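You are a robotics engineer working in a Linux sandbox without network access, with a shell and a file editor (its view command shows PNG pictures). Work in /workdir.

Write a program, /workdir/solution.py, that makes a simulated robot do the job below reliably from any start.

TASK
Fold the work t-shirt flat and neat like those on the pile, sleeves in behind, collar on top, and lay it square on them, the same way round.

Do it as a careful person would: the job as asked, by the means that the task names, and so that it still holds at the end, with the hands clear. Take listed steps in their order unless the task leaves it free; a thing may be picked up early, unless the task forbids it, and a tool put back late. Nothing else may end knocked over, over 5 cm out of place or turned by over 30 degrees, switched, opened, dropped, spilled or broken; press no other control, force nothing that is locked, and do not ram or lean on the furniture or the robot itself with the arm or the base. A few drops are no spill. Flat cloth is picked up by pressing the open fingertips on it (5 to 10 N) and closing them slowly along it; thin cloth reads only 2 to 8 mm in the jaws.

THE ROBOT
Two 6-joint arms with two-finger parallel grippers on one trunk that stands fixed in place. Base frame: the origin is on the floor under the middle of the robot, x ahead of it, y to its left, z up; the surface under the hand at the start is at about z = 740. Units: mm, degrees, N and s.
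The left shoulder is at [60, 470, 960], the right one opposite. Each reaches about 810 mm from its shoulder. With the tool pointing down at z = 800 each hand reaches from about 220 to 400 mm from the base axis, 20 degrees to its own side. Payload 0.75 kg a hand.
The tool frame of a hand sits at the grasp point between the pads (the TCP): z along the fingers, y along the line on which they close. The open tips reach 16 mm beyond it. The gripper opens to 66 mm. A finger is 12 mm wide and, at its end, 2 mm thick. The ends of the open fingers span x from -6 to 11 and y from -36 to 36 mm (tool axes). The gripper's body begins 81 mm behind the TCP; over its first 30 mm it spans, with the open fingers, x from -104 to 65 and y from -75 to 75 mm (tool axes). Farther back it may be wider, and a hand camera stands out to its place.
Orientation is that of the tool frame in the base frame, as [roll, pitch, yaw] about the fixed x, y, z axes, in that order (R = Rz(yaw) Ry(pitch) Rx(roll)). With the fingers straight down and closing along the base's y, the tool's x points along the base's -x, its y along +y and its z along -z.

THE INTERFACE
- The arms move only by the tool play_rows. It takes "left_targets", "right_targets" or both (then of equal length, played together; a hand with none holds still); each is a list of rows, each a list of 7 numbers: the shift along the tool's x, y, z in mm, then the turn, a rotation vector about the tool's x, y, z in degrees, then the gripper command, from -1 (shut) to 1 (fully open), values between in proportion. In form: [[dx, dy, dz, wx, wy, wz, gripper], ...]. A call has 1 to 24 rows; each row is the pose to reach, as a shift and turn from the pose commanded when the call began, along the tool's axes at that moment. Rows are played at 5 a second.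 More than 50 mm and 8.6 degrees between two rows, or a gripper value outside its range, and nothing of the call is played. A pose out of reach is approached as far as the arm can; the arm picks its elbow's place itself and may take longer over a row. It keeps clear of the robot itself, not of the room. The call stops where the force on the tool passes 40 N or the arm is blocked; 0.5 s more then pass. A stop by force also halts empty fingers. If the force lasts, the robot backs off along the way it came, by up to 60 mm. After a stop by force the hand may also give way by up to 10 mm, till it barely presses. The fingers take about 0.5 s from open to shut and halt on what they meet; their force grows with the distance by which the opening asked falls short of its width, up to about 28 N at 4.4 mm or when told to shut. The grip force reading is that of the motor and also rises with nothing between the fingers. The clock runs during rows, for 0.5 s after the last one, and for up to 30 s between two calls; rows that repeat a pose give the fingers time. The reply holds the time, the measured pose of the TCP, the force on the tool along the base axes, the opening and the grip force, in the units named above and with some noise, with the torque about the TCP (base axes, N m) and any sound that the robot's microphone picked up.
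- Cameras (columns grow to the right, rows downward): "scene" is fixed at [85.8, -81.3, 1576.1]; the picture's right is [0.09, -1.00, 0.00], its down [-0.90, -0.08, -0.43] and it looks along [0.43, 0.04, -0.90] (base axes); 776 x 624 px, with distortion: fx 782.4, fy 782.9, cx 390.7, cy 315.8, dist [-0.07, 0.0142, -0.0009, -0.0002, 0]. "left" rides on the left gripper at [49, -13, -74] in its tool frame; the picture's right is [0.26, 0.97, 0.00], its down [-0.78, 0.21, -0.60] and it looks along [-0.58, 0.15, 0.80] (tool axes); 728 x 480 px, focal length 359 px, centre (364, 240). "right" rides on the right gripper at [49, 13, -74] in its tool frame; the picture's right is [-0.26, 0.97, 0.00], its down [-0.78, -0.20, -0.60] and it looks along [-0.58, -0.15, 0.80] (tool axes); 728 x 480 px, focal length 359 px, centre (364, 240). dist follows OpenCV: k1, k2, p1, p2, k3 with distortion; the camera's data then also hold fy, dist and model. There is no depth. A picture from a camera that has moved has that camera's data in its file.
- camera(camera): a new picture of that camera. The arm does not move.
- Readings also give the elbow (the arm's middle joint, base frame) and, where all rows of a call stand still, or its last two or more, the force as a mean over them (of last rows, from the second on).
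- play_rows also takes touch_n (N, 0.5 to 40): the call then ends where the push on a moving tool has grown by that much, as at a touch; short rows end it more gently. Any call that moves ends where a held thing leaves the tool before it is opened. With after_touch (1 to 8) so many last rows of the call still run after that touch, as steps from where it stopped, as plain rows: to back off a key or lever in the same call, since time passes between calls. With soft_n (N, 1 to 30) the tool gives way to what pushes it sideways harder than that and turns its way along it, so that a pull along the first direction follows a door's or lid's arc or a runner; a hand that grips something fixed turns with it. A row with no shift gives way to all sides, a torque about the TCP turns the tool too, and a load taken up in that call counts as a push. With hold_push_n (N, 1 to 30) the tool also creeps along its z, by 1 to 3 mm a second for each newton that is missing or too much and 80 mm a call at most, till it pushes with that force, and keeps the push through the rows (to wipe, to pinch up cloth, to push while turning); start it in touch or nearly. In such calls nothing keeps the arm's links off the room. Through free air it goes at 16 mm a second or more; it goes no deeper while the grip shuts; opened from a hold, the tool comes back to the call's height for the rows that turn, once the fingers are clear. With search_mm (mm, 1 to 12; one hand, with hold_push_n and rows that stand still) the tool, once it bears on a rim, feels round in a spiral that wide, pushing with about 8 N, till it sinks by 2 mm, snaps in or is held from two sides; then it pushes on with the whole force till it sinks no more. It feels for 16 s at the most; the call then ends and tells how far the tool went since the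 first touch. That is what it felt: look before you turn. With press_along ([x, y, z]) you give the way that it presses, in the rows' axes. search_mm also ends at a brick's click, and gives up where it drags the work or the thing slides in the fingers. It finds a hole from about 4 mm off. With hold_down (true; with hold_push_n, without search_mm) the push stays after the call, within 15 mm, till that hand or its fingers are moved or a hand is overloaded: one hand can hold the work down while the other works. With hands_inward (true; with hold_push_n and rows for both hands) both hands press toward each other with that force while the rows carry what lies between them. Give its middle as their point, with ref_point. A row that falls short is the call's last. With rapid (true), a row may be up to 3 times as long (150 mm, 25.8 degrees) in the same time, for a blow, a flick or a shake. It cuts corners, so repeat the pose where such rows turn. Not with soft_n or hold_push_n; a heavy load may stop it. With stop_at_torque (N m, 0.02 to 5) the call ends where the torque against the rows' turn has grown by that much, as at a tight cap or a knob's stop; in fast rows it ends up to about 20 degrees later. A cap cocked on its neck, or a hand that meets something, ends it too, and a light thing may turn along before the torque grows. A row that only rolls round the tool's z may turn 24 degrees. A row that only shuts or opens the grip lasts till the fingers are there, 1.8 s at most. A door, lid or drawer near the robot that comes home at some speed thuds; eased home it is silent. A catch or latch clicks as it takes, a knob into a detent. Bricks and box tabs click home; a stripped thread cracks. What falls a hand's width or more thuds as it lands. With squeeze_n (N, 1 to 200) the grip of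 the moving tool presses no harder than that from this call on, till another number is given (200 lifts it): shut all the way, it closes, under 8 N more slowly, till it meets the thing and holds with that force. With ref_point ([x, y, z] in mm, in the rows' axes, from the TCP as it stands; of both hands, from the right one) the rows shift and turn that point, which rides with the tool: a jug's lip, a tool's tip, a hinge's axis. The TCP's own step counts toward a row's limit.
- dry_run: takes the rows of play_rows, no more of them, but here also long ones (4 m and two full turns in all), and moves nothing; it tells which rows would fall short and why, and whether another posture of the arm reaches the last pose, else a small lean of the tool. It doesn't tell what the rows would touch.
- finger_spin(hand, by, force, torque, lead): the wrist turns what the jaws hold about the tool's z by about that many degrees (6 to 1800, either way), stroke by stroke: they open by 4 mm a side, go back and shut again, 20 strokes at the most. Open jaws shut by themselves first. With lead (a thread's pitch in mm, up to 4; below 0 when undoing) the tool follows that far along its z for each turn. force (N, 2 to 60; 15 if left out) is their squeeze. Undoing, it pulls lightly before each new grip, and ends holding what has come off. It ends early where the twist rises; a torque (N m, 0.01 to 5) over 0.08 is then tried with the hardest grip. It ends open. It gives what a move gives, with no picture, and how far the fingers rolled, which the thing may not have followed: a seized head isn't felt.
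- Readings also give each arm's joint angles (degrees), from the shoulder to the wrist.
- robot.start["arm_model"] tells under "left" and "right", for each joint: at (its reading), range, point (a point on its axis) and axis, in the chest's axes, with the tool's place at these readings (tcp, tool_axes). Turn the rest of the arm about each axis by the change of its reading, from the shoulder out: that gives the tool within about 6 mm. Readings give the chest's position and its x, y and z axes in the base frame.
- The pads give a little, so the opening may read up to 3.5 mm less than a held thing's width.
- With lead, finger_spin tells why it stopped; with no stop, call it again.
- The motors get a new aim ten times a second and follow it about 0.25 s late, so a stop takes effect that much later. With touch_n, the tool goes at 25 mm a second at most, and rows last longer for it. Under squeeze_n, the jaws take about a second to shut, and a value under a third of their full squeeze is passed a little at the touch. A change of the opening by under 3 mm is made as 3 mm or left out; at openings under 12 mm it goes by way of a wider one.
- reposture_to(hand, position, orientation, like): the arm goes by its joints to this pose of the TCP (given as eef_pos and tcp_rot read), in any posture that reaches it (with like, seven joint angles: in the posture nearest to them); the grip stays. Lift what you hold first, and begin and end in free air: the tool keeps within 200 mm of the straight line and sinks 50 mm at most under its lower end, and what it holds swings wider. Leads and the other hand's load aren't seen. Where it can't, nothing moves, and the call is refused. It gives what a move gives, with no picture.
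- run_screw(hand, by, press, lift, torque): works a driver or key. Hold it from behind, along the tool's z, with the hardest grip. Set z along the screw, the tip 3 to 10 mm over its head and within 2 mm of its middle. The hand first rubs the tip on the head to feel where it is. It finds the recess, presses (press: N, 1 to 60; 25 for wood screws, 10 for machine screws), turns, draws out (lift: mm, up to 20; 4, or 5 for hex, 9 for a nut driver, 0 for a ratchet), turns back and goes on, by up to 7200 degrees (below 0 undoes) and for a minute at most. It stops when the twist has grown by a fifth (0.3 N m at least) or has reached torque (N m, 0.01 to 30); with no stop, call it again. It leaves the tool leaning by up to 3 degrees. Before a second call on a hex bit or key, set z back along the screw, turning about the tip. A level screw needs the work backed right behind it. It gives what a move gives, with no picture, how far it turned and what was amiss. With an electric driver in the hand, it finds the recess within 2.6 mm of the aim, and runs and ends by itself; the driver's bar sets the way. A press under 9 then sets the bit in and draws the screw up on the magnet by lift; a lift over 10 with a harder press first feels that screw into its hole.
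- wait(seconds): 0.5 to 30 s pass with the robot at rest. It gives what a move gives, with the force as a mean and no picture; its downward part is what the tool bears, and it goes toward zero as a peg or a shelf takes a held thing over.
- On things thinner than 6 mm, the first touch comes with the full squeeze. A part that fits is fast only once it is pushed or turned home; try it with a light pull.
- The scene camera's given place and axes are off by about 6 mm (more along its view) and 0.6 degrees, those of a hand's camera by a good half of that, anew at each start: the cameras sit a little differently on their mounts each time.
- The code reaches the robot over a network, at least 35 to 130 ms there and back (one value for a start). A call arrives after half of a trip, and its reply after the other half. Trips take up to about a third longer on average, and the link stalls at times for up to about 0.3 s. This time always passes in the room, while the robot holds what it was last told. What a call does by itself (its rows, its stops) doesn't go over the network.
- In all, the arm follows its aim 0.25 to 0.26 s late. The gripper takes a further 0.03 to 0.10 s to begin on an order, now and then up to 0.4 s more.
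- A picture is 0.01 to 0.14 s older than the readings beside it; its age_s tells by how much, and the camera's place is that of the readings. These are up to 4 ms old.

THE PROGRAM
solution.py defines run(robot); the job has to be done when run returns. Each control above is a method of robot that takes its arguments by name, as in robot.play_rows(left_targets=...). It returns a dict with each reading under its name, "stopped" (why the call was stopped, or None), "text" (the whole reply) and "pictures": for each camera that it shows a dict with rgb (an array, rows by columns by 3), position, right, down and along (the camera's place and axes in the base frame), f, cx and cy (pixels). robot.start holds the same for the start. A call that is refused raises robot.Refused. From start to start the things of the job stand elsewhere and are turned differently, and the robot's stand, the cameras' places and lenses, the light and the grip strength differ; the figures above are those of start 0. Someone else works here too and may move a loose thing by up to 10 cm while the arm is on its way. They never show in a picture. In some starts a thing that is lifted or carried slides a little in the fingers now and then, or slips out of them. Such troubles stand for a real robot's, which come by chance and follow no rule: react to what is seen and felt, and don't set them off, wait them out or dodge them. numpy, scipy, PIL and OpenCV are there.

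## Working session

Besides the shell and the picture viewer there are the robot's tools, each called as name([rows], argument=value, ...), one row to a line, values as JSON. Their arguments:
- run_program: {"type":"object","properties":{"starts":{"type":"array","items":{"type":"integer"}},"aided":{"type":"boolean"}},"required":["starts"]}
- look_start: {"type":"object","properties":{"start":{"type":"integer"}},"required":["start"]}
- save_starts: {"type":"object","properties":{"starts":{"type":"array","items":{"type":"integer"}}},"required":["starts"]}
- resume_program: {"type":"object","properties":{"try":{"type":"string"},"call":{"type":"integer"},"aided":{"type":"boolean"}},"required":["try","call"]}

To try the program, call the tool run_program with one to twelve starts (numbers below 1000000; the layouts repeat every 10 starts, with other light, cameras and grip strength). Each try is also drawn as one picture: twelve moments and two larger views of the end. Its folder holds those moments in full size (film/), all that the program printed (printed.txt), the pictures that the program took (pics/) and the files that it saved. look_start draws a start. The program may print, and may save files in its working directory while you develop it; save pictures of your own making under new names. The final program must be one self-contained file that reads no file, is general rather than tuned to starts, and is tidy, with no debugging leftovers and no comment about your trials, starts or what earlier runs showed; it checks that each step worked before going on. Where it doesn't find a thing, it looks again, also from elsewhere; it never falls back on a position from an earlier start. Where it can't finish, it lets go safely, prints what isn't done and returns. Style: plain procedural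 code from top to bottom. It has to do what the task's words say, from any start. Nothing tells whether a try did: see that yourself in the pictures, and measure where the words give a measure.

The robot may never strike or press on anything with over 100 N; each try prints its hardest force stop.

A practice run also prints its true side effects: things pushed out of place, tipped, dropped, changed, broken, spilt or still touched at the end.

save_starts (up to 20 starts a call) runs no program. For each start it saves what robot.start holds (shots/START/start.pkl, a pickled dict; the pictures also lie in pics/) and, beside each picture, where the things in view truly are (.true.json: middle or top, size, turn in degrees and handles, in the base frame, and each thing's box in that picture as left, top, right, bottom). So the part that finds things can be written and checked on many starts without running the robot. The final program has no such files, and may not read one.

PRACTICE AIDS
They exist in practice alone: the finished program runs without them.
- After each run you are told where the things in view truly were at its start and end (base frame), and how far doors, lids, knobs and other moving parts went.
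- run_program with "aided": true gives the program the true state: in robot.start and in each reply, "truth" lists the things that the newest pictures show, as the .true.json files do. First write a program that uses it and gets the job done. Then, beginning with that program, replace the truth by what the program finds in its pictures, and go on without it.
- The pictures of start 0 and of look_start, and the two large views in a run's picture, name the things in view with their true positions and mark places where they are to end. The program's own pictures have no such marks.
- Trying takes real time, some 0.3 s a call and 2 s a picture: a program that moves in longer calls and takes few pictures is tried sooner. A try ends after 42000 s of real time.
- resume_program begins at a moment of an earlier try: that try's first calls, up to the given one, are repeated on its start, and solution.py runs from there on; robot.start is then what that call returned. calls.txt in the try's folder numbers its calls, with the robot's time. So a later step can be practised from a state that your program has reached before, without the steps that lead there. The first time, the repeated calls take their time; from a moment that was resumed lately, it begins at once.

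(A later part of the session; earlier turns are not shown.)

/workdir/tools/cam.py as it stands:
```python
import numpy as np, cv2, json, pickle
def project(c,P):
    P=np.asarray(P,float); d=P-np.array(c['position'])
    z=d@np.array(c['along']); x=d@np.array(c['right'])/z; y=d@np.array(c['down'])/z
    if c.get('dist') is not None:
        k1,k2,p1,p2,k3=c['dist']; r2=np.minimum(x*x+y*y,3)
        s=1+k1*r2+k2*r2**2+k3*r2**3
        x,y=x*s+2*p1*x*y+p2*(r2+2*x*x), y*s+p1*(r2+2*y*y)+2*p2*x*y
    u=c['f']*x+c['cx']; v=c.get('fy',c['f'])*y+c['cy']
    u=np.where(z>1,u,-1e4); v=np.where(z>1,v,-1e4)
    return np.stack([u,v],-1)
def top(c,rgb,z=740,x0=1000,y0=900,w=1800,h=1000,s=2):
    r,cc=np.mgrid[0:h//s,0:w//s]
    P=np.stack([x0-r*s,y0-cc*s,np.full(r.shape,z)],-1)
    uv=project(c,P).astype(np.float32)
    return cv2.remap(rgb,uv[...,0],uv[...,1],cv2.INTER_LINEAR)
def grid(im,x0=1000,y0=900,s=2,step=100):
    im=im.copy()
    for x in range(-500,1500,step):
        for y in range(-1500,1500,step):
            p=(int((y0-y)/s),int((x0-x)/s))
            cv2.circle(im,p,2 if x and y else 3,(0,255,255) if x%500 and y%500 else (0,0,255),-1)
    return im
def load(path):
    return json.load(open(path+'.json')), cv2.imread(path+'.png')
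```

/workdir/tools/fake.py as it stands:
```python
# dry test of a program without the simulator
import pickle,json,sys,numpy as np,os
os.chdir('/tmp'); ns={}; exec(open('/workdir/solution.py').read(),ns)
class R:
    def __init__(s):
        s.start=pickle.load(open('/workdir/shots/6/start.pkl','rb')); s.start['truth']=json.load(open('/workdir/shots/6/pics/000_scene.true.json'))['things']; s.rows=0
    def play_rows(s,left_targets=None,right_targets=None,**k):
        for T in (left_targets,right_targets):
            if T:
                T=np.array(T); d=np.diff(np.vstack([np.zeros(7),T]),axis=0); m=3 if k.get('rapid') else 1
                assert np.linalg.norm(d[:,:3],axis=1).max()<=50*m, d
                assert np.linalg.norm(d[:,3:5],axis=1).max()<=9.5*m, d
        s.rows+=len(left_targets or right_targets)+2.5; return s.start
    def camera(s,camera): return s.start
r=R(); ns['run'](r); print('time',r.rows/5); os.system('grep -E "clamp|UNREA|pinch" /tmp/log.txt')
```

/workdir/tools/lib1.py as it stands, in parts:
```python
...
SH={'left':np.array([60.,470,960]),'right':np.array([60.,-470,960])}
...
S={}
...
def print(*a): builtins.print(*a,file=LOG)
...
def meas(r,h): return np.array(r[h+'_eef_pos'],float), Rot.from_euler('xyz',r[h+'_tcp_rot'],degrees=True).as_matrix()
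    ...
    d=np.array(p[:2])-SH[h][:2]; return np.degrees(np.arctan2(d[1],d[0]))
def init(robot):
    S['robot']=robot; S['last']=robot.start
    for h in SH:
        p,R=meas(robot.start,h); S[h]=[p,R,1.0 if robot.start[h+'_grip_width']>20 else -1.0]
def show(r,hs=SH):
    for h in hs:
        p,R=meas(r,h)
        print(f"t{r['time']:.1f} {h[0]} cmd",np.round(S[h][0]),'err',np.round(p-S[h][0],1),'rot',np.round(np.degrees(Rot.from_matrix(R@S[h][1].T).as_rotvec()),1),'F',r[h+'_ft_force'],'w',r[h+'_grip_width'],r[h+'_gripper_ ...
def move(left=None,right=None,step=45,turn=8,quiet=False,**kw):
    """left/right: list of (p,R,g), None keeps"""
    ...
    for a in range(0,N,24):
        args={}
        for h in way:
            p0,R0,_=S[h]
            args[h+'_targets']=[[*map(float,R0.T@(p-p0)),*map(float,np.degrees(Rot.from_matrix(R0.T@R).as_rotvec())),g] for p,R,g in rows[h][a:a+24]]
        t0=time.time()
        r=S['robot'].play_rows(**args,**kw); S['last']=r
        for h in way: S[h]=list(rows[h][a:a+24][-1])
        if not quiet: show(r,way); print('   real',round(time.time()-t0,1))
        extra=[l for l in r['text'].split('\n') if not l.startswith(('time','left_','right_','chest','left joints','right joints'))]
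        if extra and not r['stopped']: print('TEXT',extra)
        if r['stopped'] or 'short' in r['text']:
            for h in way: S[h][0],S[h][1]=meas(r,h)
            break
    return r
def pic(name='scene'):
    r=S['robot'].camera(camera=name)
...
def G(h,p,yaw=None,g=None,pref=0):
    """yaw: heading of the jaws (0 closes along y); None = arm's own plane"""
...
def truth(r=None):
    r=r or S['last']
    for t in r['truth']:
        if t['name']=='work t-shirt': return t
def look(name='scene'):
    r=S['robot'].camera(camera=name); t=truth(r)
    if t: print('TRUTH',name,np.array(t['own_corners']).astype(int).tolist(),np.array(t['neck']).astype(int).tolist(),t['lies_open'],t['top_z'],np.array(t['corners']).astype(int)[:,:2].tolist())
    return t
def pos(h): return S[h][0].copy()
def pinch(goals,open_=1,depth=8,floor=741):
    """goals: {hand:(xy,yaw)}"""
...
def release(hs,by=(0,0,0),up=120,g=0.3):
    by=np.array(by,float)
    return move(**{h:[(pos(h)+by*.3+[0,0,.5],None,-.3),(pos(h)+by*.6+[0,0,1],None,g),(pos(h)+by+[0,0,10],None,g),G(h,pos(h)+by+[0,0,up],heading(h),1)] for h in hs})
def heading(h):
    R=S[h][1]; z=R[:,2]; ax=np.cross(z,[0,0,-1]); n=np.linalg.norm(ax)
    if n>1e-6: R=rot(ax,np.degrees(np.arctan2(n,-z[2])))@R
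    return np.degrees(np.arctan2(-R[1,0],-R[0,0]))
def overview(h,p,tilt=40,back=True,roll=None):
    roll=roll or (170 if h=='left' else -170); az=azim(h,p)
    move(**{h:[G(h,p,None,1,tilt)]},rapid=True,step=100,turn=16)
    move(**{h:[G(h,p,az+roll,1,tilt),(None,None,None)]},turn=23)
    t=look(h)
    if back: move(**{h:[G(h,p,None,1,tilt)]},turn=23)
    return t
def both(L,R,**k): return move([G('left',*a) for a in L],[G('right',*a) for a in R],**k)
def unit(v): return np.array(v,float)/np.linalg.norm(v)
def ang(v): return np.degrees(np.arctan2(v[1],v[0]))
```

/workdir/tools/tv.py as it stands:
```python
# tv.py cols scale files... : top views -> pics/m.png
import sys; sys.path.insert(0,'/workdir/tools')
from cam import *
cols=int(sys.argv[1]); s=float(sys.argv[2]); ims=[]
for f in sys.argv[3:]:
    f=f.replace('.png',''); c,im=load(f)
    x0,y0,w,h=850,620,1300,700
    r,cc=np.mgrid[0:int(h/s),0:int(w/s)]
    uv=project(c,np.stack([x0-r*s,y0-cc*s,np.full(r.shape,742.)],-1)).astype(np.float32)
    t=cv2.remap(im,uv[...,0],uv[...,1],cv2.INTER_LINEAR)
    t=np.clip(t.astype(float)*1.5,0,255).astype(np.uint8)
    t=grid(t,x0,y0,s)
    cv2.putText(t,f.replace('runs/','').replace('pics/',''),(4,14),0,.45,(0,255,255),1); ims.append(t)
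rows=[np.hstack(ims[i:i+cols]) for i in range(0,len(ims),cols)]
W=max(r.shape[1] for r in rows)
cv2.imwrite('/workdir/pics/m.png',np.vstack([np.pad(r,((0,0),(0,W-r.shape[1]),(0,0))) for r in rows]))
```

View /workdir/pics/m.png

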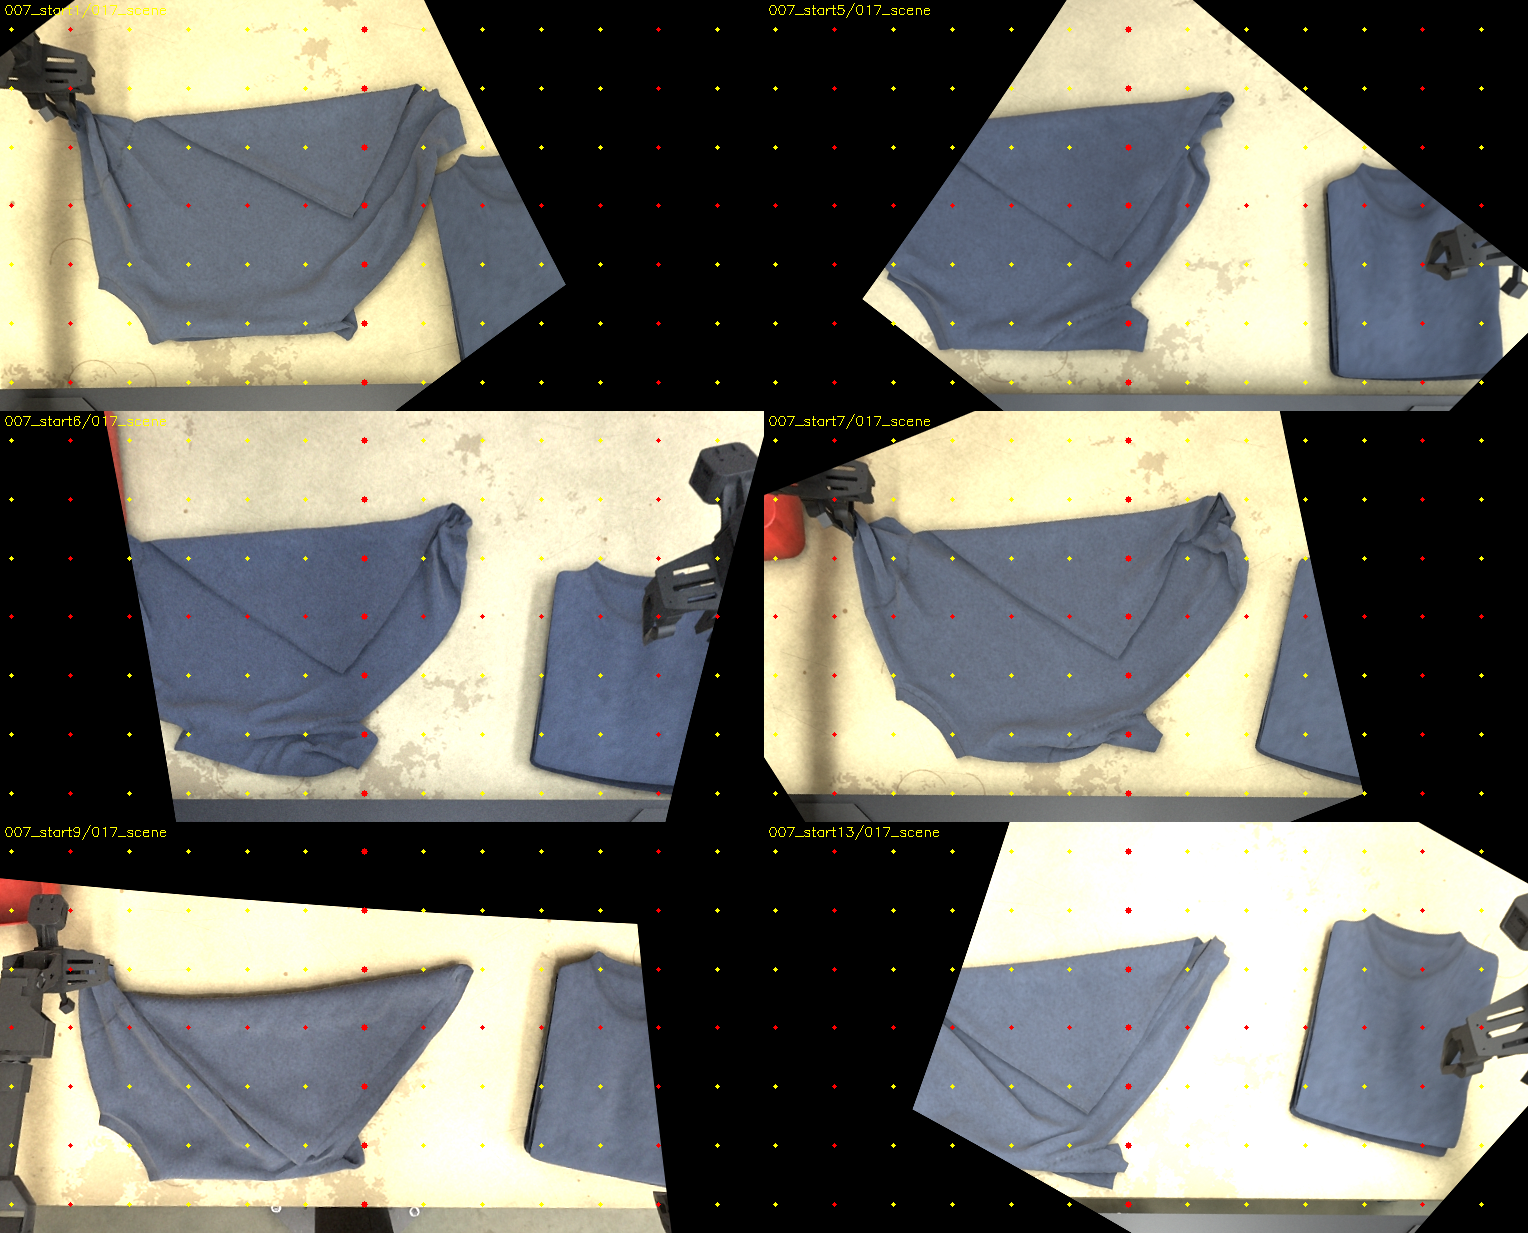

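```bash
cd /workdir
python3 - <<'E'
s=open('tools/lib1.py').read()
s=s.replace('''def init(robot):
    S['robot']=robot; S['last']=robot.start
    for h in SH:
        p,R=meas(robot.start,h); S[h]=[p,R,1.0 if robot.start[h+'_grip_width']>20 else -1.0]
''','''STATE=open('state.jsonl','w',buffering=1)
def note():
    S['n']+=1; STATE.write(json.dumps({'n':S['n'],**{h:[np.array(S[h][0]).tolist(),np.array(S[h][1]).tolist(),float(S[h][2])] for h in SH}})+'\\n')
def init(robot):
    S['robot']=robot; S['last']=robot.start; S['n']=0
    for h in SH:
        p,R=meas(robot.start,h); S[h]=[p,R,1.0 if robot.start[h+'_grip_width']>20 else -1.0]
    if RESUME:
        S['n']=RESUME['n']
        for h in SH: S[h]=[np.array(RESUME[h][0]),np.array(RESUME[h][1]),RESUME[h][2]]
''')
s=s.replace('''            for h in way: S[h][0],S[h][1]=meas(r,h)
            break
''','''            for h in way: S[h][0],S[h][1]=meas(r,h)
            note(); print('STOP',r['stopped'],extra); raise Exception('stopped')
        note()
''')
s=s.replace('''    r=S['robot'].camera(camera=name); t=truth(r)
''','''    r=S['robot'].camera(camera=name); note(); t=truth(r) if 'truth' in r else None; print('call',S['n'],'picture',name)
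''')
s=s.replace('''print(f"t{r['time']:.1f} {h[0]} cmd"''','''print(f"#{S['n']+1} t{r['time']:.1f} {h[0]} cmd"''')
s=s.replace("; print('   real',round(time.time()-t0,1))","")
open('tools/lib2.py','w').write(s)
E
cat > tools/build.py <<'E'
import sys,json
st=None
if len(sys.argv)>2:
    st=[json.loads(l) for l in open(f'/workdir/runs/{sys.argv[2]}/state.jsonl')]
    st=[s for s in st if s['n']==int(sys.argv[3])][0]
open('/workdir/solution.py','w').write(f'RESUME={st!r}\n'+open('/workdir/tools/lib2.py').read()+open(sys.argv[1]).read())
E
python3 - <<'E'
import json,glob
for s in range(10):
    out=[]
    for f in glob.glob(f'/workdir/shots/{s}/pics/*.true.json')+glob.glob(f'/workdir/shots/{s+10}/pics/*.true.json'):
        for t in json.load(open(f))['things']:
            k=(t['name'],tuple(t['centre']),t.get('yaw'),tuple(t['own_corners'][3]) if 'own_corners' in t else None)
            if k not in out: out.append(k)
    print(s,out)
E
cat > exp.py <<'E'
def run(robot):
    init(robot)
    both([([300,400,1000],)],[([350,-400,1000],)])
    t=look(); c=np.array(t['own_corners'][3])[:2]; d=unit(np.array(t['centre'][:2])-c)
    pinch({'right':(c+15*d,ang(d))})
    a=pos('right')
    move(None,[G('right',p) for p in (a+[0,0,100],[400,-20,1100],[400,0,1300],[400,0,1450],[400,-20,1380],[400,-130,1260],[400,-260,1160])])
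    t=look(); c=np.array(t['own_corners'][1])[:2]
    pinch({'left':(c+[0,-15],-90)})
    a=pos('left')
    both([(a+[0,0,200],),([260,510,1230],-60,None,30),([260,510,1150],-60,None,30),([400,510,930],-60),([600,510,860],-60)],[([400,-260,1160],),([260,-110,1230],30,None,30),([260,-110,1150],30,None,30),([400,-110,930],30),([600,-110,820],30)])
    release(['right'])
    move(None,[G('right',[350,-400,1000])])
    look()
E
python3 tools/build.py exp.py; python3 tools/fake.py
```

```text
0 [('work t-shirt', (479.0, -78.0, 782.0), None, (373.0, 32.0, 741.0)), ('folded work shirt', (501.0, -427.0, 769.0), -69.0, None)]
1 [('work t-shirt', (374.0, 172.0, 782.0), None, (245.0, 254.0, 741.0)), ('folded work shirt', (399.0, -268.0, 769.0), -80.0, None), ('folded work shirt', (404.0, -267.0, 749.0), -83.0, None)]
2 [('work t-shirt', (353.0, 138.0, 782.0), None, (280.0, 273.0, 741.0)), ('folded work shirt', (399.0, -308.0, 769.0), -74.0, None), ('folded work shirt', (404.0, -314.0, 749.0), -76.0, None)]
3 [('work t-shirt', (439.0, -140.0, 782.0), None, (388.0, 5.0, 741.0)), ('folded work shirt', (491.0, -438.0, 769.0), -102.0, None), ('folded work shirt', (493.0, -444.0, 749.0), -105.0, None)]
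4 [('work t-shirt', (444.0, 129.0, 782.0), None, (382.0, 270.0, 741.0)), ('folded work shirt', (452.0, -245.0, 769.0), -80.0, None), ('folded work shirt', (457.0, -244.0, 749.0), -82.0, None)]
5 [('work t-shirt', (418.0, -7.0, 782.0), None, (355.0, 133.0, 741.0)), ('folded work shirt', (385.0, -465.0, 769.0), -87.0, None), ('folded work shirt', (390.0, -471.0, 749.0), -90.0, None), ('folded work shirt', (386.0, -465.0, 769.0), -87.0, None), ('folded work shirt', (391.0, -471.0, 749.0), -90.0, None)]
6 [('work t-shirt', (414.0, -26.0, 782.0), None, (384.0, 124.0, 741.0)), ('folded work shirt', (403.0, -433.0, 769.0), -98.0, None), ('folded work shirt', (407.0, -444.0, 749.0), -101.0, None)]
7 [('work t-shirt', (376.0, 81.0, 782.0), None, (310.0, 220.0, 741.0)), ('folded work shirt', (405.0, -367.0, 769.0), -103.0, None), ('folded work shirt', (407.0, -373.0, 749.0), -105.0, None), ('work t-shirt', (376.0, 81.0, 782.0), None, (310.0, 219.0, 741.0))]
8 [('work t-shirt', (394.0, -4.0, 782.0), None, (340.0, 140.0, 741.0)), ('folded work shirt', (411.0, -416.0, 769.0), -78.0, None), ('folded work shirt', (416.0, -417.0, 749.0), -81.0, None)]
9 [('work t-shirt', (478.0, 14.0, 782.0), None, (406.0, 150.0, 741.0)), ('folded work shirt', (455.0, -424.0, 769.0), -100.0, None), ('folded work shirt', (458.0, -433.0, 749.0), -103.0, None)]
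pinch right [387. 109.] yaw 101 lean 36
pinch left [336.   7.] yaw -90 lean 0
time 34.0
```

run_program(starts=[9,0], aided=true)

```text
start 9: the program ran to its end; ended at 42 s after 13 calls; force stops 0; side effects: ts tee is still touched; picture: runs/008_start9/film.png
truly, at the start (base frame, mm): work t-shirt middle [478.0, 14.0, 782.0], its own corners (two of the hem, then the upper outer ends) [[463.0, 75.0, 742.0], [390.0, 38.0, 741.0], [499.0, -55.0, 741.0], [406.0, 150.0, 741.0]], the middle of its top edge [505.0, 12.0, 748.0], 13% lying open; folded work shirt middle [455.0, -424.0, 769.0], turned -100.0 degrees; folded work shirt middle [458.0, -433.0, 749.0], turned -103.0 degrees
truly, at the end (base frame, mm): work t-shirt middle [568.0, 364.0, 769.0], its own corners (two of the hem, then the upper outer ends) [[565.0, 442.0, 749.0], [581.0, 526.0, 810.0], [469.0, 553.0, 769.0], [679.0, 173.0, 767.0]], the middle of its top edge [625.0, 425.0, 778.0], 23% lying open; folded work shirt middle [455.0, -424.0, 769.0], turned -100.0 degrees; red wash basin middle [790.0, 670.0, 780.0], turned -84.0 degrees; folded work shirt middle [458.0, -433.0, 749.0], turned -103.0 degrees

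start 0: the program ran to its end; ended at 54 s after 13 calls; force stops 0; side effects: ts tee is still touched; picture: runs/008_start0/film.png
truly, at the start (base frame, mm): work t-shirt middle [479.0, -78.0, 782.0], its own corners (two of the hem, then the upper outer ends) [[448.0, -24.0, 742.0], [388.0, -80.0, 741.0], [519.0, -139.0, 741.0], [373.0, 32.0, 741.0]], the middle of its top edge [506.0, -73.0, 748.0], 13% lying open; folded work shirt middle [501.0, -427.0, 769.0], turned -69.0 degrees
truly, at the end (base frame, mm): work t-shirt middle [479.0, 276.0, 756.0], its own corners (two of the hem, then the upper outer ends) [[372.0, 354.0, 742.0], [578.0, 526.0, 824.0], [235.0, 382.0, 741.0], [677.0, -36.0, 751.0]], the middle of its top edge [316.0, 49.0, 742.0], 61% lying open; red wash basin middle [790.0, 570.0, 780.0], turned -84.0 degrees; folded work shirt middle [501.0, -427.0, 769.0], turned -69.0 degrees; folded work shirt middle [505.0, -438.0, 749.0], turned -71.0 degrees
```

```bash
cd /workdir; cut -c1-200 runs/008_start9/log.txt; cut -c1-200 runs/008_start0/log.txt; ls runs/008_start0 runs/008_start0/pics; python3 tools/tv.py 2 1.7 $(ls runs/008_start9/pics/*scene.png | tail -2) $(ls runs/008_start0/pics/*scene.png | tail -2)
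```

```text
#1 t2.0 l cmd [ 300.  400. 1000.] err [ 2.4 -1.3  0.1] rot [-0.3  0.1  0.3] F [3.0, -0.8, 2.2] w 65.9 0.0 j [16, -19, 0, 121, 0, 78, 0] 
#1 t2.0 r cmd [ 350. -400. 1000.] err [-0.8  1.1 -3.4] rot [ 0.5  0.4 -0.2] F [4.1, 1.0, 1.1] w 65.9 0.1 j [13, -10, 0, 113, 1, 77, 0] 
call 2 picture scene
TRUTH scene [[463, 75, 742], [390, 38, 741], [499, -55, 741], [406, 150, 741]] [505, 12, 748] 0.13 869.0 [[602, -22], [455, 164], [382, 140], [406, -95]]
pinch right [413. 137.] yaw 78 lean 42
#3 t8.8 r cmd [411. 126. 745.] err [ 6.9  2.9 14.4] rot [ 1.  -0.7 -0.3] F [-2.0, -4.6, 8.0] w 1.9 26.4 j [55, 65, 0, 50, 33, 28, -47] 
#4 t9.8 r cmd [411. 126. 745.] err [ 7.1  3.3 14.3] rot [ 1.  -0.7 -0.3] F [-5.0, -7.4, 9.7] w 1.9 25.6 j [55, 65, 0, 49, 33, 28, -47] 
#5 t15.2 r cmd [ 400.  -10. 1415.] err [  3.6  11.1 -17.6] rot [-1.6  1.1  0.4] F [0.2, 0.3, -3.9] w 1.9 25.8 j [54, 15, 0, 40, 0, 36, 0] 
#6 t18.4 r cmd [ 400. -260. 1160.] err [ 1.2  3.8 -2.1] rot [0.3 0.2 0.1] F [6.7, 4.0, 4.1] w 1.8 26.0 j [32, 13, 0, 53, 0, 114, 0] 
call 7 picture scene
TRUTH scene [[374, -41, 777], [376, 16, 741], [488, 14, 741], [373, -227, 1116]] [362, -120, 819] 0.18 1149.0 [[458, -206], [497, 77], [273, -21], [363, -267]]
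pinch left [376.   1.] yaw -90 lean 0
#8 t29.6 l cmd [376.   1. 749.] err [ 6.1 -6.7 16.3] rot [-1.3 -1.3 -0.3] F [2.9, -3.6, 13.6] w 8.0 12.9 j [56, 58, 0, 52, 0, 68, -34] 
#9 t35.1 l cmd [ 330.  510. 1040.] err [  0.7 -13.7   1.6] rot [-2.9 -0.3 -1.6] F [0.2, -8.5, 1.8] w 7.5 12.2 j [-7, -26, 0, 120, 2, 71, -69] 
#9 t35.1 r cmd [ 330. -110. 1040.] err [-11.7  13.8   6.1] rot [ 1.7 -0.1  1.6] F [-3.3, 5.5, -3.8] w 1.8 25.7 j [54, 8, 0, 85, 3, 72, 22] 
#10 t37.5 l cmd [600. 510. 860.] err [ -4.1 -22.3  -4.2] rot [-2.   0.6 -1.7] F [-8.4, -6.2, 0.0] w 7.4 12.0 j [-3, 44, 0, 62, 2, 75, -65] 
#10 t37.5 r cmd [ 600. -110.  820.] err [-19.3  23.8   2.4] rot [1.  0.7 2. ] F [-10.1, -0.2, -0.4] w 1.8 26.1 j [36, 60, 0, 39, 1, 63, 4] 
#11 t39.7 r cmd [ 600. -110.  940.] err [ -0.4  -0.2 -21. ] rot [-0.8  2.  -0.1] F [-0.7, 0.4, -3.8] w 65.8 0.0 j [34, 53, 0, 36, 0, 70, 4] 
#12 t42.1 r cmd [ 350. -400. 1000.] err [ 0.4  3.9 -1.3] rot [0.8 0.2 0. ] F [4.0, 1.7, 0.3] w 65.8 0.0 j [14, -10, 0, 113, 1, 77, 0] 
call 13 picture scene
TRUTH scene [[565, 442, 749], [581, 526, 810], [469, 553, 769], [679, 173, 767]] [625, 425, 778] 0.23 865.0 [[682, 162], [589, 544], [454, 562], [569, 170]]
#1 t2.4 l cmd [ 300.  400. 1000.] err [ 2.8 -3.2 -2.4] rot [-0.7  0.1  0.3] F [3.5, -0.9, 1.1] w 65.9 0.0 j [16, -19, 0, 121, 1, 77, 0] 
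#1 t2.4 r cmd [ 350. -400. 1000.] err [-0.7  4.3 -1.1] rot [ 0.4  0.6 -0.1] F [4.5, 0.7, 0.8] w 65.9 0.0 j [14, -10, 0, 113, 0, 78, 0] 
call 2 picture scene
TRUTH scene [[448, -24, 742], [388, -80, 741], [519, -139, 741], [373, 32, 741]] [506, -73, 748] 0.13 869.0 [[609, -79], [416, 59], [353, 16], [441, -204]]
pinch right [383.  21.] yaw -46 lean 0
#3 t14.0 r cmd [383.  21. 749.] err [ 4.5  4.6 10.3] rot [ 0.6 -0.6  0.3] F [-3.1, -5.3, 6.8] w 6.2 15.6 j [57, 66, 0, 36, 0, 76, 102] 
#4 t19.4 r cmd [ 400.   -3. 1267.] err [  7.5   3.5 -16.6] rot [-1.8  1.3 -0.3] F [5.4, 5.7, 3.7] w 4.8 27.7 j [54, 22, 0, 36, 0, 69, 0] 
#5 t24.3 r cmd [ 400. -260. 1160.] err [ 2.5  3.4 -2.8] rot [ 0.2  0.4 -0. ] F [5.4, 3.4, 3.4] w 4.8 28.0 j [32, 14, 0, 53, 0, 114, 0] 
call 6 picture scene
TRUTH scene [[417, -83, 755], [531, -24, 741], [344, -8, 741], [395, -262, 1140]] [395, -246, 793] 0.19 1171.0 [[444, -245], [512, 101], [322, 38], [366, -272]]
pinch left [531. -39.] yaw -70 lean 39
#7 t40.5 l cmd [528. -30. 745.] err [  1.3 -12.3  20.7] rot [-2.3 -1.  -0.2] F [3.4, -2.9, 9.4] w 7.1 13.6 j [42, 65, 0, 48, 34, 34, -50] 
#8 t41.4 l cmd [528. -30. 745.] err [  1.2 -12.3  20.7] rot [-2.3 -1.  -0.2] F [1.0, -1.6, 9.4] w 7.1 13.5 j [42, 65, 0, 48, 34, 34, -50] 
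#9 t47.0 l cmd [ 307.  510. 1077.] err [-1.7 -2.8 -5.9] rot [-1.9 -0.3 -0.1] F [0.3, -2.4, 1.7] w 6.6 11.6 j [-10, -34, 0, 121, 1, 73, -70] 
#9 t47.0 r cmd [ 307. -110. 1077.] err [-4.3  7.3  0.2] rot [0.2 0.1 0.9] F [-3.1, -0.7, -3.4] w 4.8 27.9 j [56, 2, 0, 86, 2, 72, 24] 
#10 t49.5 l cmd [600. 510. 860.] err [ -3.9 -11.2  -8.4] rot [-1.7  0.8 -0.6] F [-8.0, -2.4, -0.5] w 6.4 11.7 j [-4, 44, 0, 62, 2, 75, -65] 
#10 t49.5 r cmd [ 600. -110.  820.] err [-9.  13.1 -2.6] rot [-0.1  1.1  0.8] F [-8.5, -4.5, 0.0] w 4.8 27.3 j [35, 62, 0, 35, 0, 66, 4] 
#11 t51.5 r cmd [ 600. -110.  940.] err [ -4.1   4.2 -20.5] rot [-1.   2.   0.3] F [0.1, 0.3, -2.4] w 65.7 0.0 j [34, 52, 0, 36, 0, 70, 4] 
#12 t53.8 r cmd [ 350. -400. 1000.] err [1.5 4.2 1.5] rot [ 0.8 -0.  -0.1] F [2.9, 2.0, 0.4] w 65.7 0.0 j [14, -10, 0, 112, 1, 77, 0] 
call 13 picture scene
TRUTH scene [[372, 354, 742], [578, 526, 824], [235, 382, 741], [677, -36, 751]] [316, 49, 742] 0.61 868.0 [[700, -25], [601, 563], [217, 412], [358, -14]]
runs/008_start0:
calls.txt
film
film.png
log.txt
pics
printed.txt
solution.py
state.jsonl

runs/008_start0/pics:
000_left.json
000_left.png
000_right.json
000_right.png
000_scene.json
000_scene.png
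002_scene.json
002_scene.png
008_scene.json
008_scene.png
018_scene.json
018_scene.png
```

View /workdir/pics/m.png

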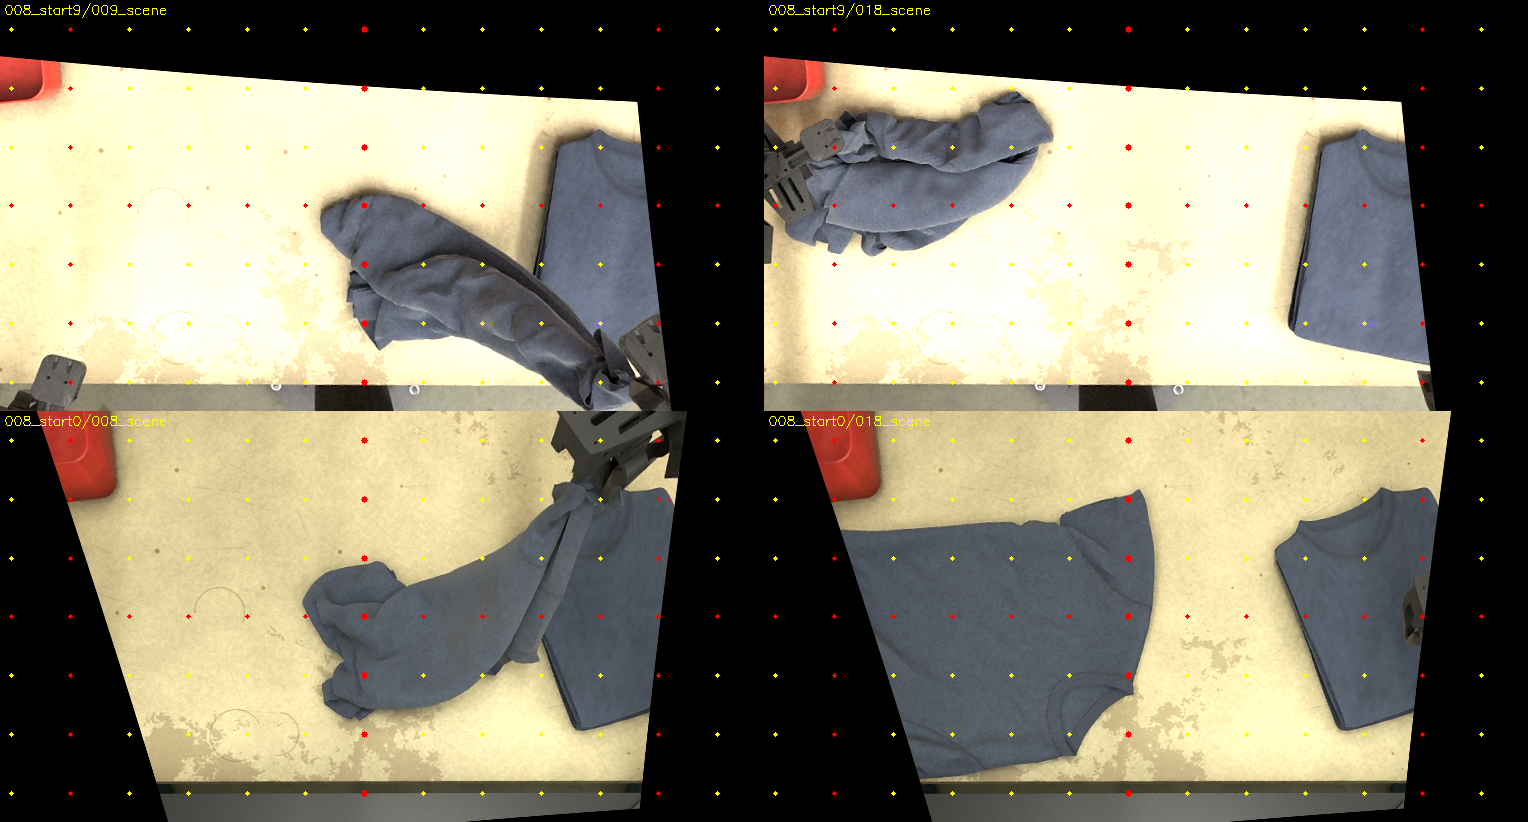

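View /workdir/runs/008_start9/film.png

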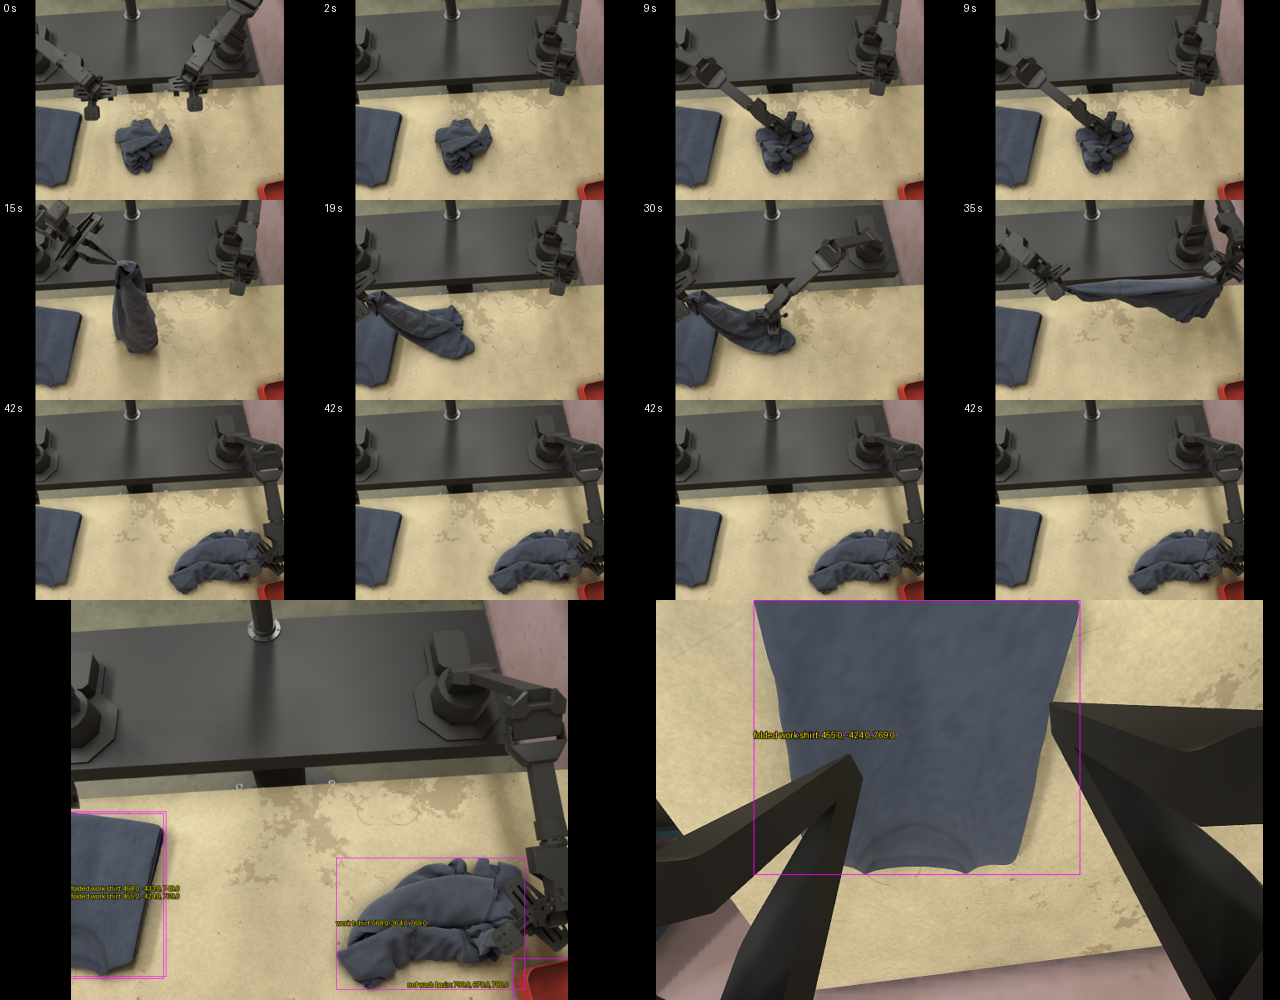

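```bash
cd /workdir
cat >> tools/lib2.py <<'E'
def gap(r=None):
    r=r or S['last']; return np.linalg.norm(meas(r,'left')[0]-meas(r,'right')[0])
def stretch(limit,stepmm=20,slack=14):
    """moves the left hand away till the arms lag"""
    while True:
        d=pos('left')-pos('right'); n=np.linalg.norm(d); print('stretch cmd',round(n),'meas',round(gap()))
        if n-gap()>slack or n>limit: return gap()
        move([(pos('left')+d/n*stepmm/2,None,None)],[(pos('right')-d/n*stepmm/2,None,None)],quiet=True)
def exact(h,xy,yaw,open_=1,depth=8,floor=741,lean=None):
    return pinch({h:(xy,yaw)},open_,depth,floor)
E
cat > exp.py <<'E'
def run(robot):
    init(robot)
    pinch({'right':((268,160),90)},open_=.4)
    a=pos('right')
    both([([540,480,950],-60),([420,470,1290],-75,None,30)],[(a+[0,0,150],heading('right')),([400,-30,1240],90,None,30)])
    stretch(660,slack=30)
    look()
E
python3 tools/build.py exp.py 008_start0 13; python3 tools/fake.py
```

```text
pinch right [268 160] yaw 90 lean 24
time 9.5
```

resume_program(try="008_start0", call=13, aided=true)

```text
start 0: the program ran to its end; ended at 68 s after 8 calls; force stops 0; side effects: ts tee is still touched; picture: runs/009_start0/film.png
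truly, at the start (base frame, mm): work t-shirt middle [479.0, -78.0, 782.0], its own corners (two of the hem, then the upper outer ends) [[448.0, -24.0, 742.0], [388.0, -80.0, 741.0], [519.0, -139.0, 741.0], [373.0, 32.0, 741.0]], the middle of its top edge [506.0, -73.0, 748.0], 13% lying open; folded work shirt middle [501.0, -427.0, 769.0], turned -69.0 degrees
truly, at the end (base frame, mm): work t-shirt middle [407.0, 237.0, 1100.0], its own corners (two of the hem, then the upper outer ends) [[453.0, 481.0, 967.0], [426.0, 512.0, 1250.0], [372.0, 92.0, 1028.0], [428.0, 116.0, 785.0]], the middle of its top edge [386.0, -64.0, 1109.0], 11% lying open
```

```bash
cd /workdir; cut -c1-200 runs/009_start0/log.txt; cat runs/009_start0/calls.txt; ls runs/009_start0/film runs/009_start0/pics
```

```text
pinch right [268 160] yaw 90 lean 24
#14 t60.1 r cmd [268. 153. 748.] err [ 2.7  7.5 15.4] rot [ 1.4 -0.8  0.1] F [-4.3, -7.7, 8.7] w 3.6 22.0 j [69, 65, 0, 42, 11, 49, -27] 
#15 t61.1 r cmd [268. 153. 748.] err [ 2.7  7.5 15.4] rot [ 1.4 -0.8  0.1] F [-1.5, -3.0, 8.9] w 3.6 21.2 j [69, 65, 0, 42, 11, 49, -27] 
#16 t64.5 l cmd [ 420.  470. 1290.] err [  4.5   1.  -11.9] rot [-1.8  1.6 -0.4] F [-0.9, -2.9, -4.1] w 6.3 11.1 j [-1, -4, 0, 55, 2, 101, -75] 
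#16 t64.5 r cmd [ 400.  -30. 1240.] err [ -3.4   3.9 -10.4] rot [-0.7  0.8  0.4] F [-1.8, -1.0, -3.8] w 3.5 21.9 j [53, 22, 0, 36, 0, 79, -38] 
stretch cmd 503 meas 500
stretch cmd 523 meas 512
stretch cmd 543 meas 524
stretch cmd 563 meas 537
stretch cmd 583 meas 548
call 21 picture scene
TRUTH scene [[453, 481, 967], [426, 512, 1250], [373, 92, 1028], [428, 116, 785]] [387, -64, 1109] 0.11 1296.0 [[450, 527], [426, 539], [371, -96], [371, -96]]
1 2.4 s play_rows
2 2.4 s camera
3 14.0 s play_rows
4 19.4 s play_rows
5 24.3 s play_rows
6 24.4 s camera
7 40.5 s play_rows
8 41.4 s play_rows
9 47.0 s play_rows
10 49.5 s play_rows
11 51.5 s play_rows
12 53.8 s play_rows
13 53.9 s camera
14 60.1 s play_rows
15 61.1 s play_rows
16 64.5 s play_rows
17 65.2 s play_rows
18 66.0 s play_rows
19 66.7 s play_rows
20 67.5 s play_rows
21 67.5 s camera
runs/009_start0/film:
00_0s.png
01_14s.png
02_19s.png
03_24s.png
04_40s.png
05_47s.png
06_54s.png
07_54s.png
08_60s.png
09_65s.png
10_68s.png
11_68s.png

runs/009_start0/pics:
020_scene.json
020_scene.png
030_scene.json
030_scene.png
```

View /workdir/runs/009_start0/film.png

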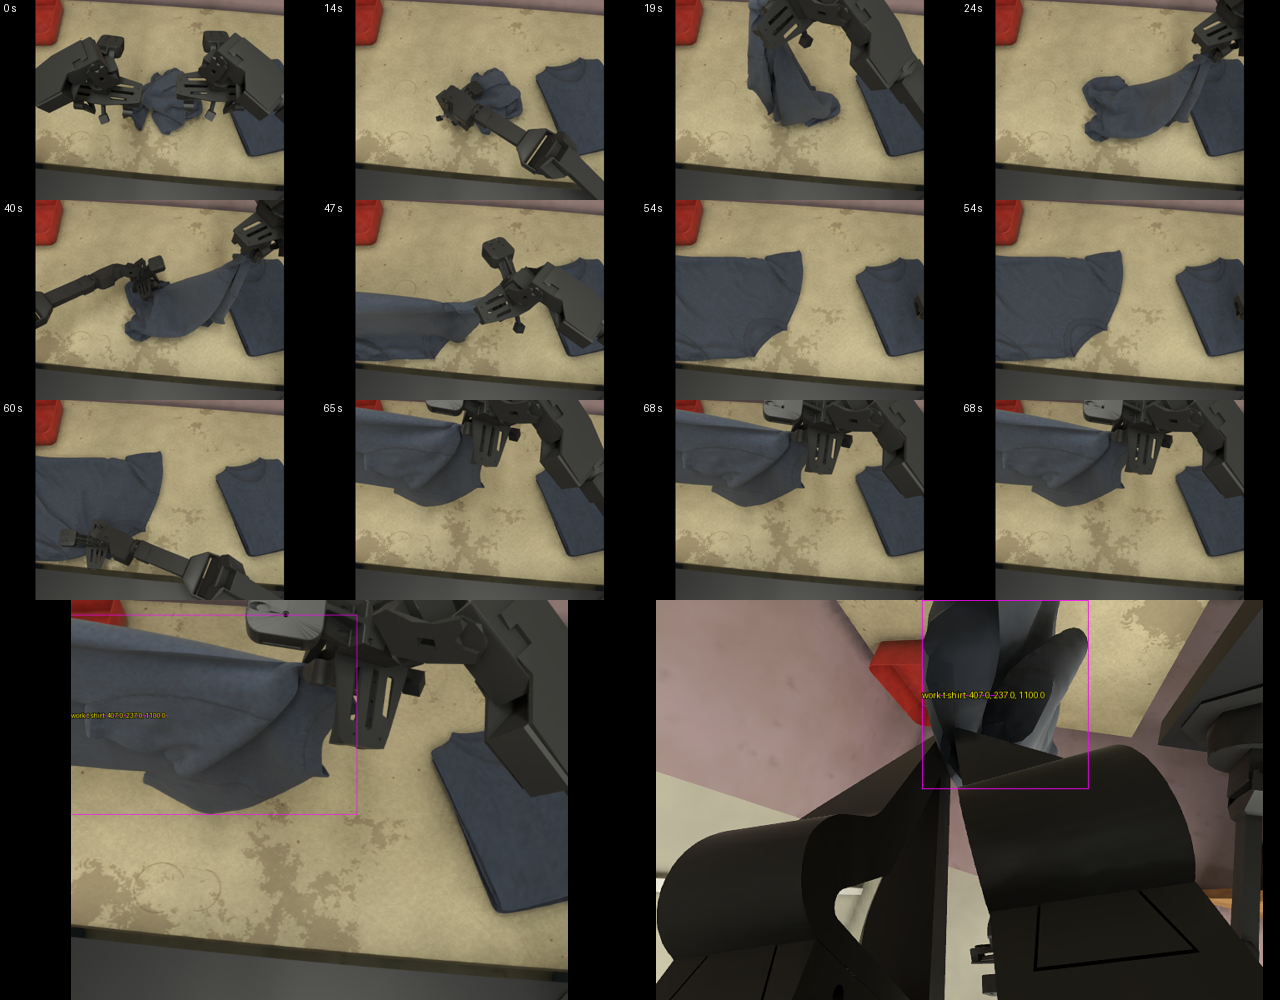

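```bash
cd /workdir; cat > exp.py <<'E'
def run(robot):
    init(robot)
    yl,yr=440,-90; xf=600; Ll,Lr=330,265
    def P(y,L,yaw):
        return [([xf-170,y,758+L+190],yaw,None,10),([xf+45,y,758+L+15],yaw),([xf,y,758+L],yaw),([xf-L-5,y,765],yaw)]
    both(P(yl,Ll,-90),P(yr,Lr,90))
    look()
    release(['left','right'])
    move(None,[G('right',[350,-450,1000])])
    overview('left',[380,230,1320])
    move([G('left',[300,560,1100])]); look()
E
python3 tools/build.py exp.py 009_start0 21; python3 tools/fake.py
```

```text
time 17.7
```

resume_program(try="009_start0", call=21, aided=true)

```text
start 0: the program ran to its end; ended at 92 s after 10 calls; force stops 0; side effects: none; picture: runs/010_start0/film.png
truly, at the start (base frame, mm): work t-shirt middle [479.0, -78.0, 782.0], its own corners (two of the hem, then the upper outer ends) [[448.0, -24.0, 742.0], [388.0, -80.0, 741.0], [519.0, -139.0, 741.0], [373.0, 32.0, 741.0]], the middle of its top edge [506.0, -73.0, 748.0], 13% lying open; folded work shirt middle [501.0, -427.0, 769.0], turned -69.0 degrees
truly, at the end (base frame, mm): work t-shirt middle [414.0, 195.0, 747.0], its own corners (two of the hem, then the upper outer ends) [[570.0, 434.0, 768.0], [290.0, 452.0, 756.0], [494.0, 45.0, 746.0], [435.0, 81.0, 741.0]], the middle of its top edge [410.0, -104.0, 742.0], 51% lying open; folded work shirt middle [501.0, -427.0, 769.0], turned -69.0 degrees; folded work shirt middle [505.0, -438.0, 749.0], turned -71.0 degrees
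```

```bash
cd /workdir; cut -c1-200 runs/010_start0/log.txt; ls runs/010_start0/pics;  python3 tools/tv.py 1 1.3 $(ls runs/010_start0/pics/*.png | tail -2)
```

```text
#22 t72.7 l cmd [265. 440. 765.] err [14.1 -8.4  3.2] rot [-1.6 -2.1  0.1] F [3.4, -2.8, 10.8] w 6.2 10.3 j [9, 9, 0, 150, 4, 19, -84] 
#22 t72.7 r cmd [330. -90. 765.] err [-1.  11.7  8.3] rot [ 1.2 -0.9  1.2] F [1.2, 4.1, 1.6] w 3.5 21.5 j [56, 38, 0, 89, 0, 51, -36] 
call 23 picture scene
TRUTH scene [[566, 431, 768], [287, 452, 746], [497, 39, 746], [439, 77, 741]] [416, -116, 742] 0.49 783.0 [[581, -65], [569, 430], [262, 466], [340, -141]]
#24 t80.4 l cmd [265. 440. 885.] err [-6.8 -4.8 -6.1] rot [-1.1  0.9 -0.4] F [-0.6, 0.6, -3.1] w 65.9 0.0 j [9, -17, 0, 145, 2, 53, -83] 
#24 t80.4 r cmd [330. -90. 885.] err [ -2.   -1.6 -13.5] rot [-1.   0.4  0.2] F [-0.5, 0.2, -3.6] w 65.9 0.1 j [55, 28, 0, 86, 0, 67, -35] 
#25 t83.2 r cmd [ 350. -450. 1000.] err [-2.5 -0.6 -5.7] rot [0.5 0.8 0.8] F [0.3, 0.1, -3.4] w 65.9 0.0 j [3, -11, 0, 115, 1, 77, -2] 
#26 t84.8 l cmd [ 380.  230. 1320.] err [-1.9 11.7 -2.3] rot [-0.4  0.7 -0.2] F [-3.4, 2.5, -6.4] w 65.9 0.1 j [35, -2, 0, 48, 2, 95, -1] 
#27 t87.2 l cmd [ 380.  230. 1320.] err [-1.2  6.3 -0.2] rot [-0.6  0.2 -0. ] F [-2.7, 2.1, -5.9] w 65.9 0.1 j [36, -1, 0, 46, 1, 95, 170] 
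call 28 picture left
TRUTH left [[570, 434, 768], [290, 452, 756], [494, 45, 746], [435, 81, 741]] [410, -104, 742] 0.51 781.0 [[573, -62], [571, 433], [258, 462], [340, -127]]
#29 t89.4 l cmd [ 380.  230. 1320.] err [-0.7  6.   0.2] rot [-0.9  0.5  0.5] F [-0.3, -0.4, 2.0] w 65.9 0.0 j [36, -1, 0, 46, 1, 95, 0] 
#30 t91.7 l cmd [ 300.  560. 1100.] err [-0.8 -0.6 -2.7] rot [-1.4 -0.5 -0.1] F [0.2, -0.6, 2.3] w 65.9 0.0 j [-22, -19, 0, 103, 2, 97, -1] 
call 31 picture scene
TRUTH scene [[570, 434, 768], [290, 452, 756], [494, 45, 746], [435, 81, 741]] [410, -104, 742] 0.51 781.0 [[573, -62], [571, 433], [258, 462], [340, -127]]
032_scene.json
032_scene.png
035_scene.json
035_scene.png
042_left.json
042_left.png
045_scene.json
045_scene.png
```

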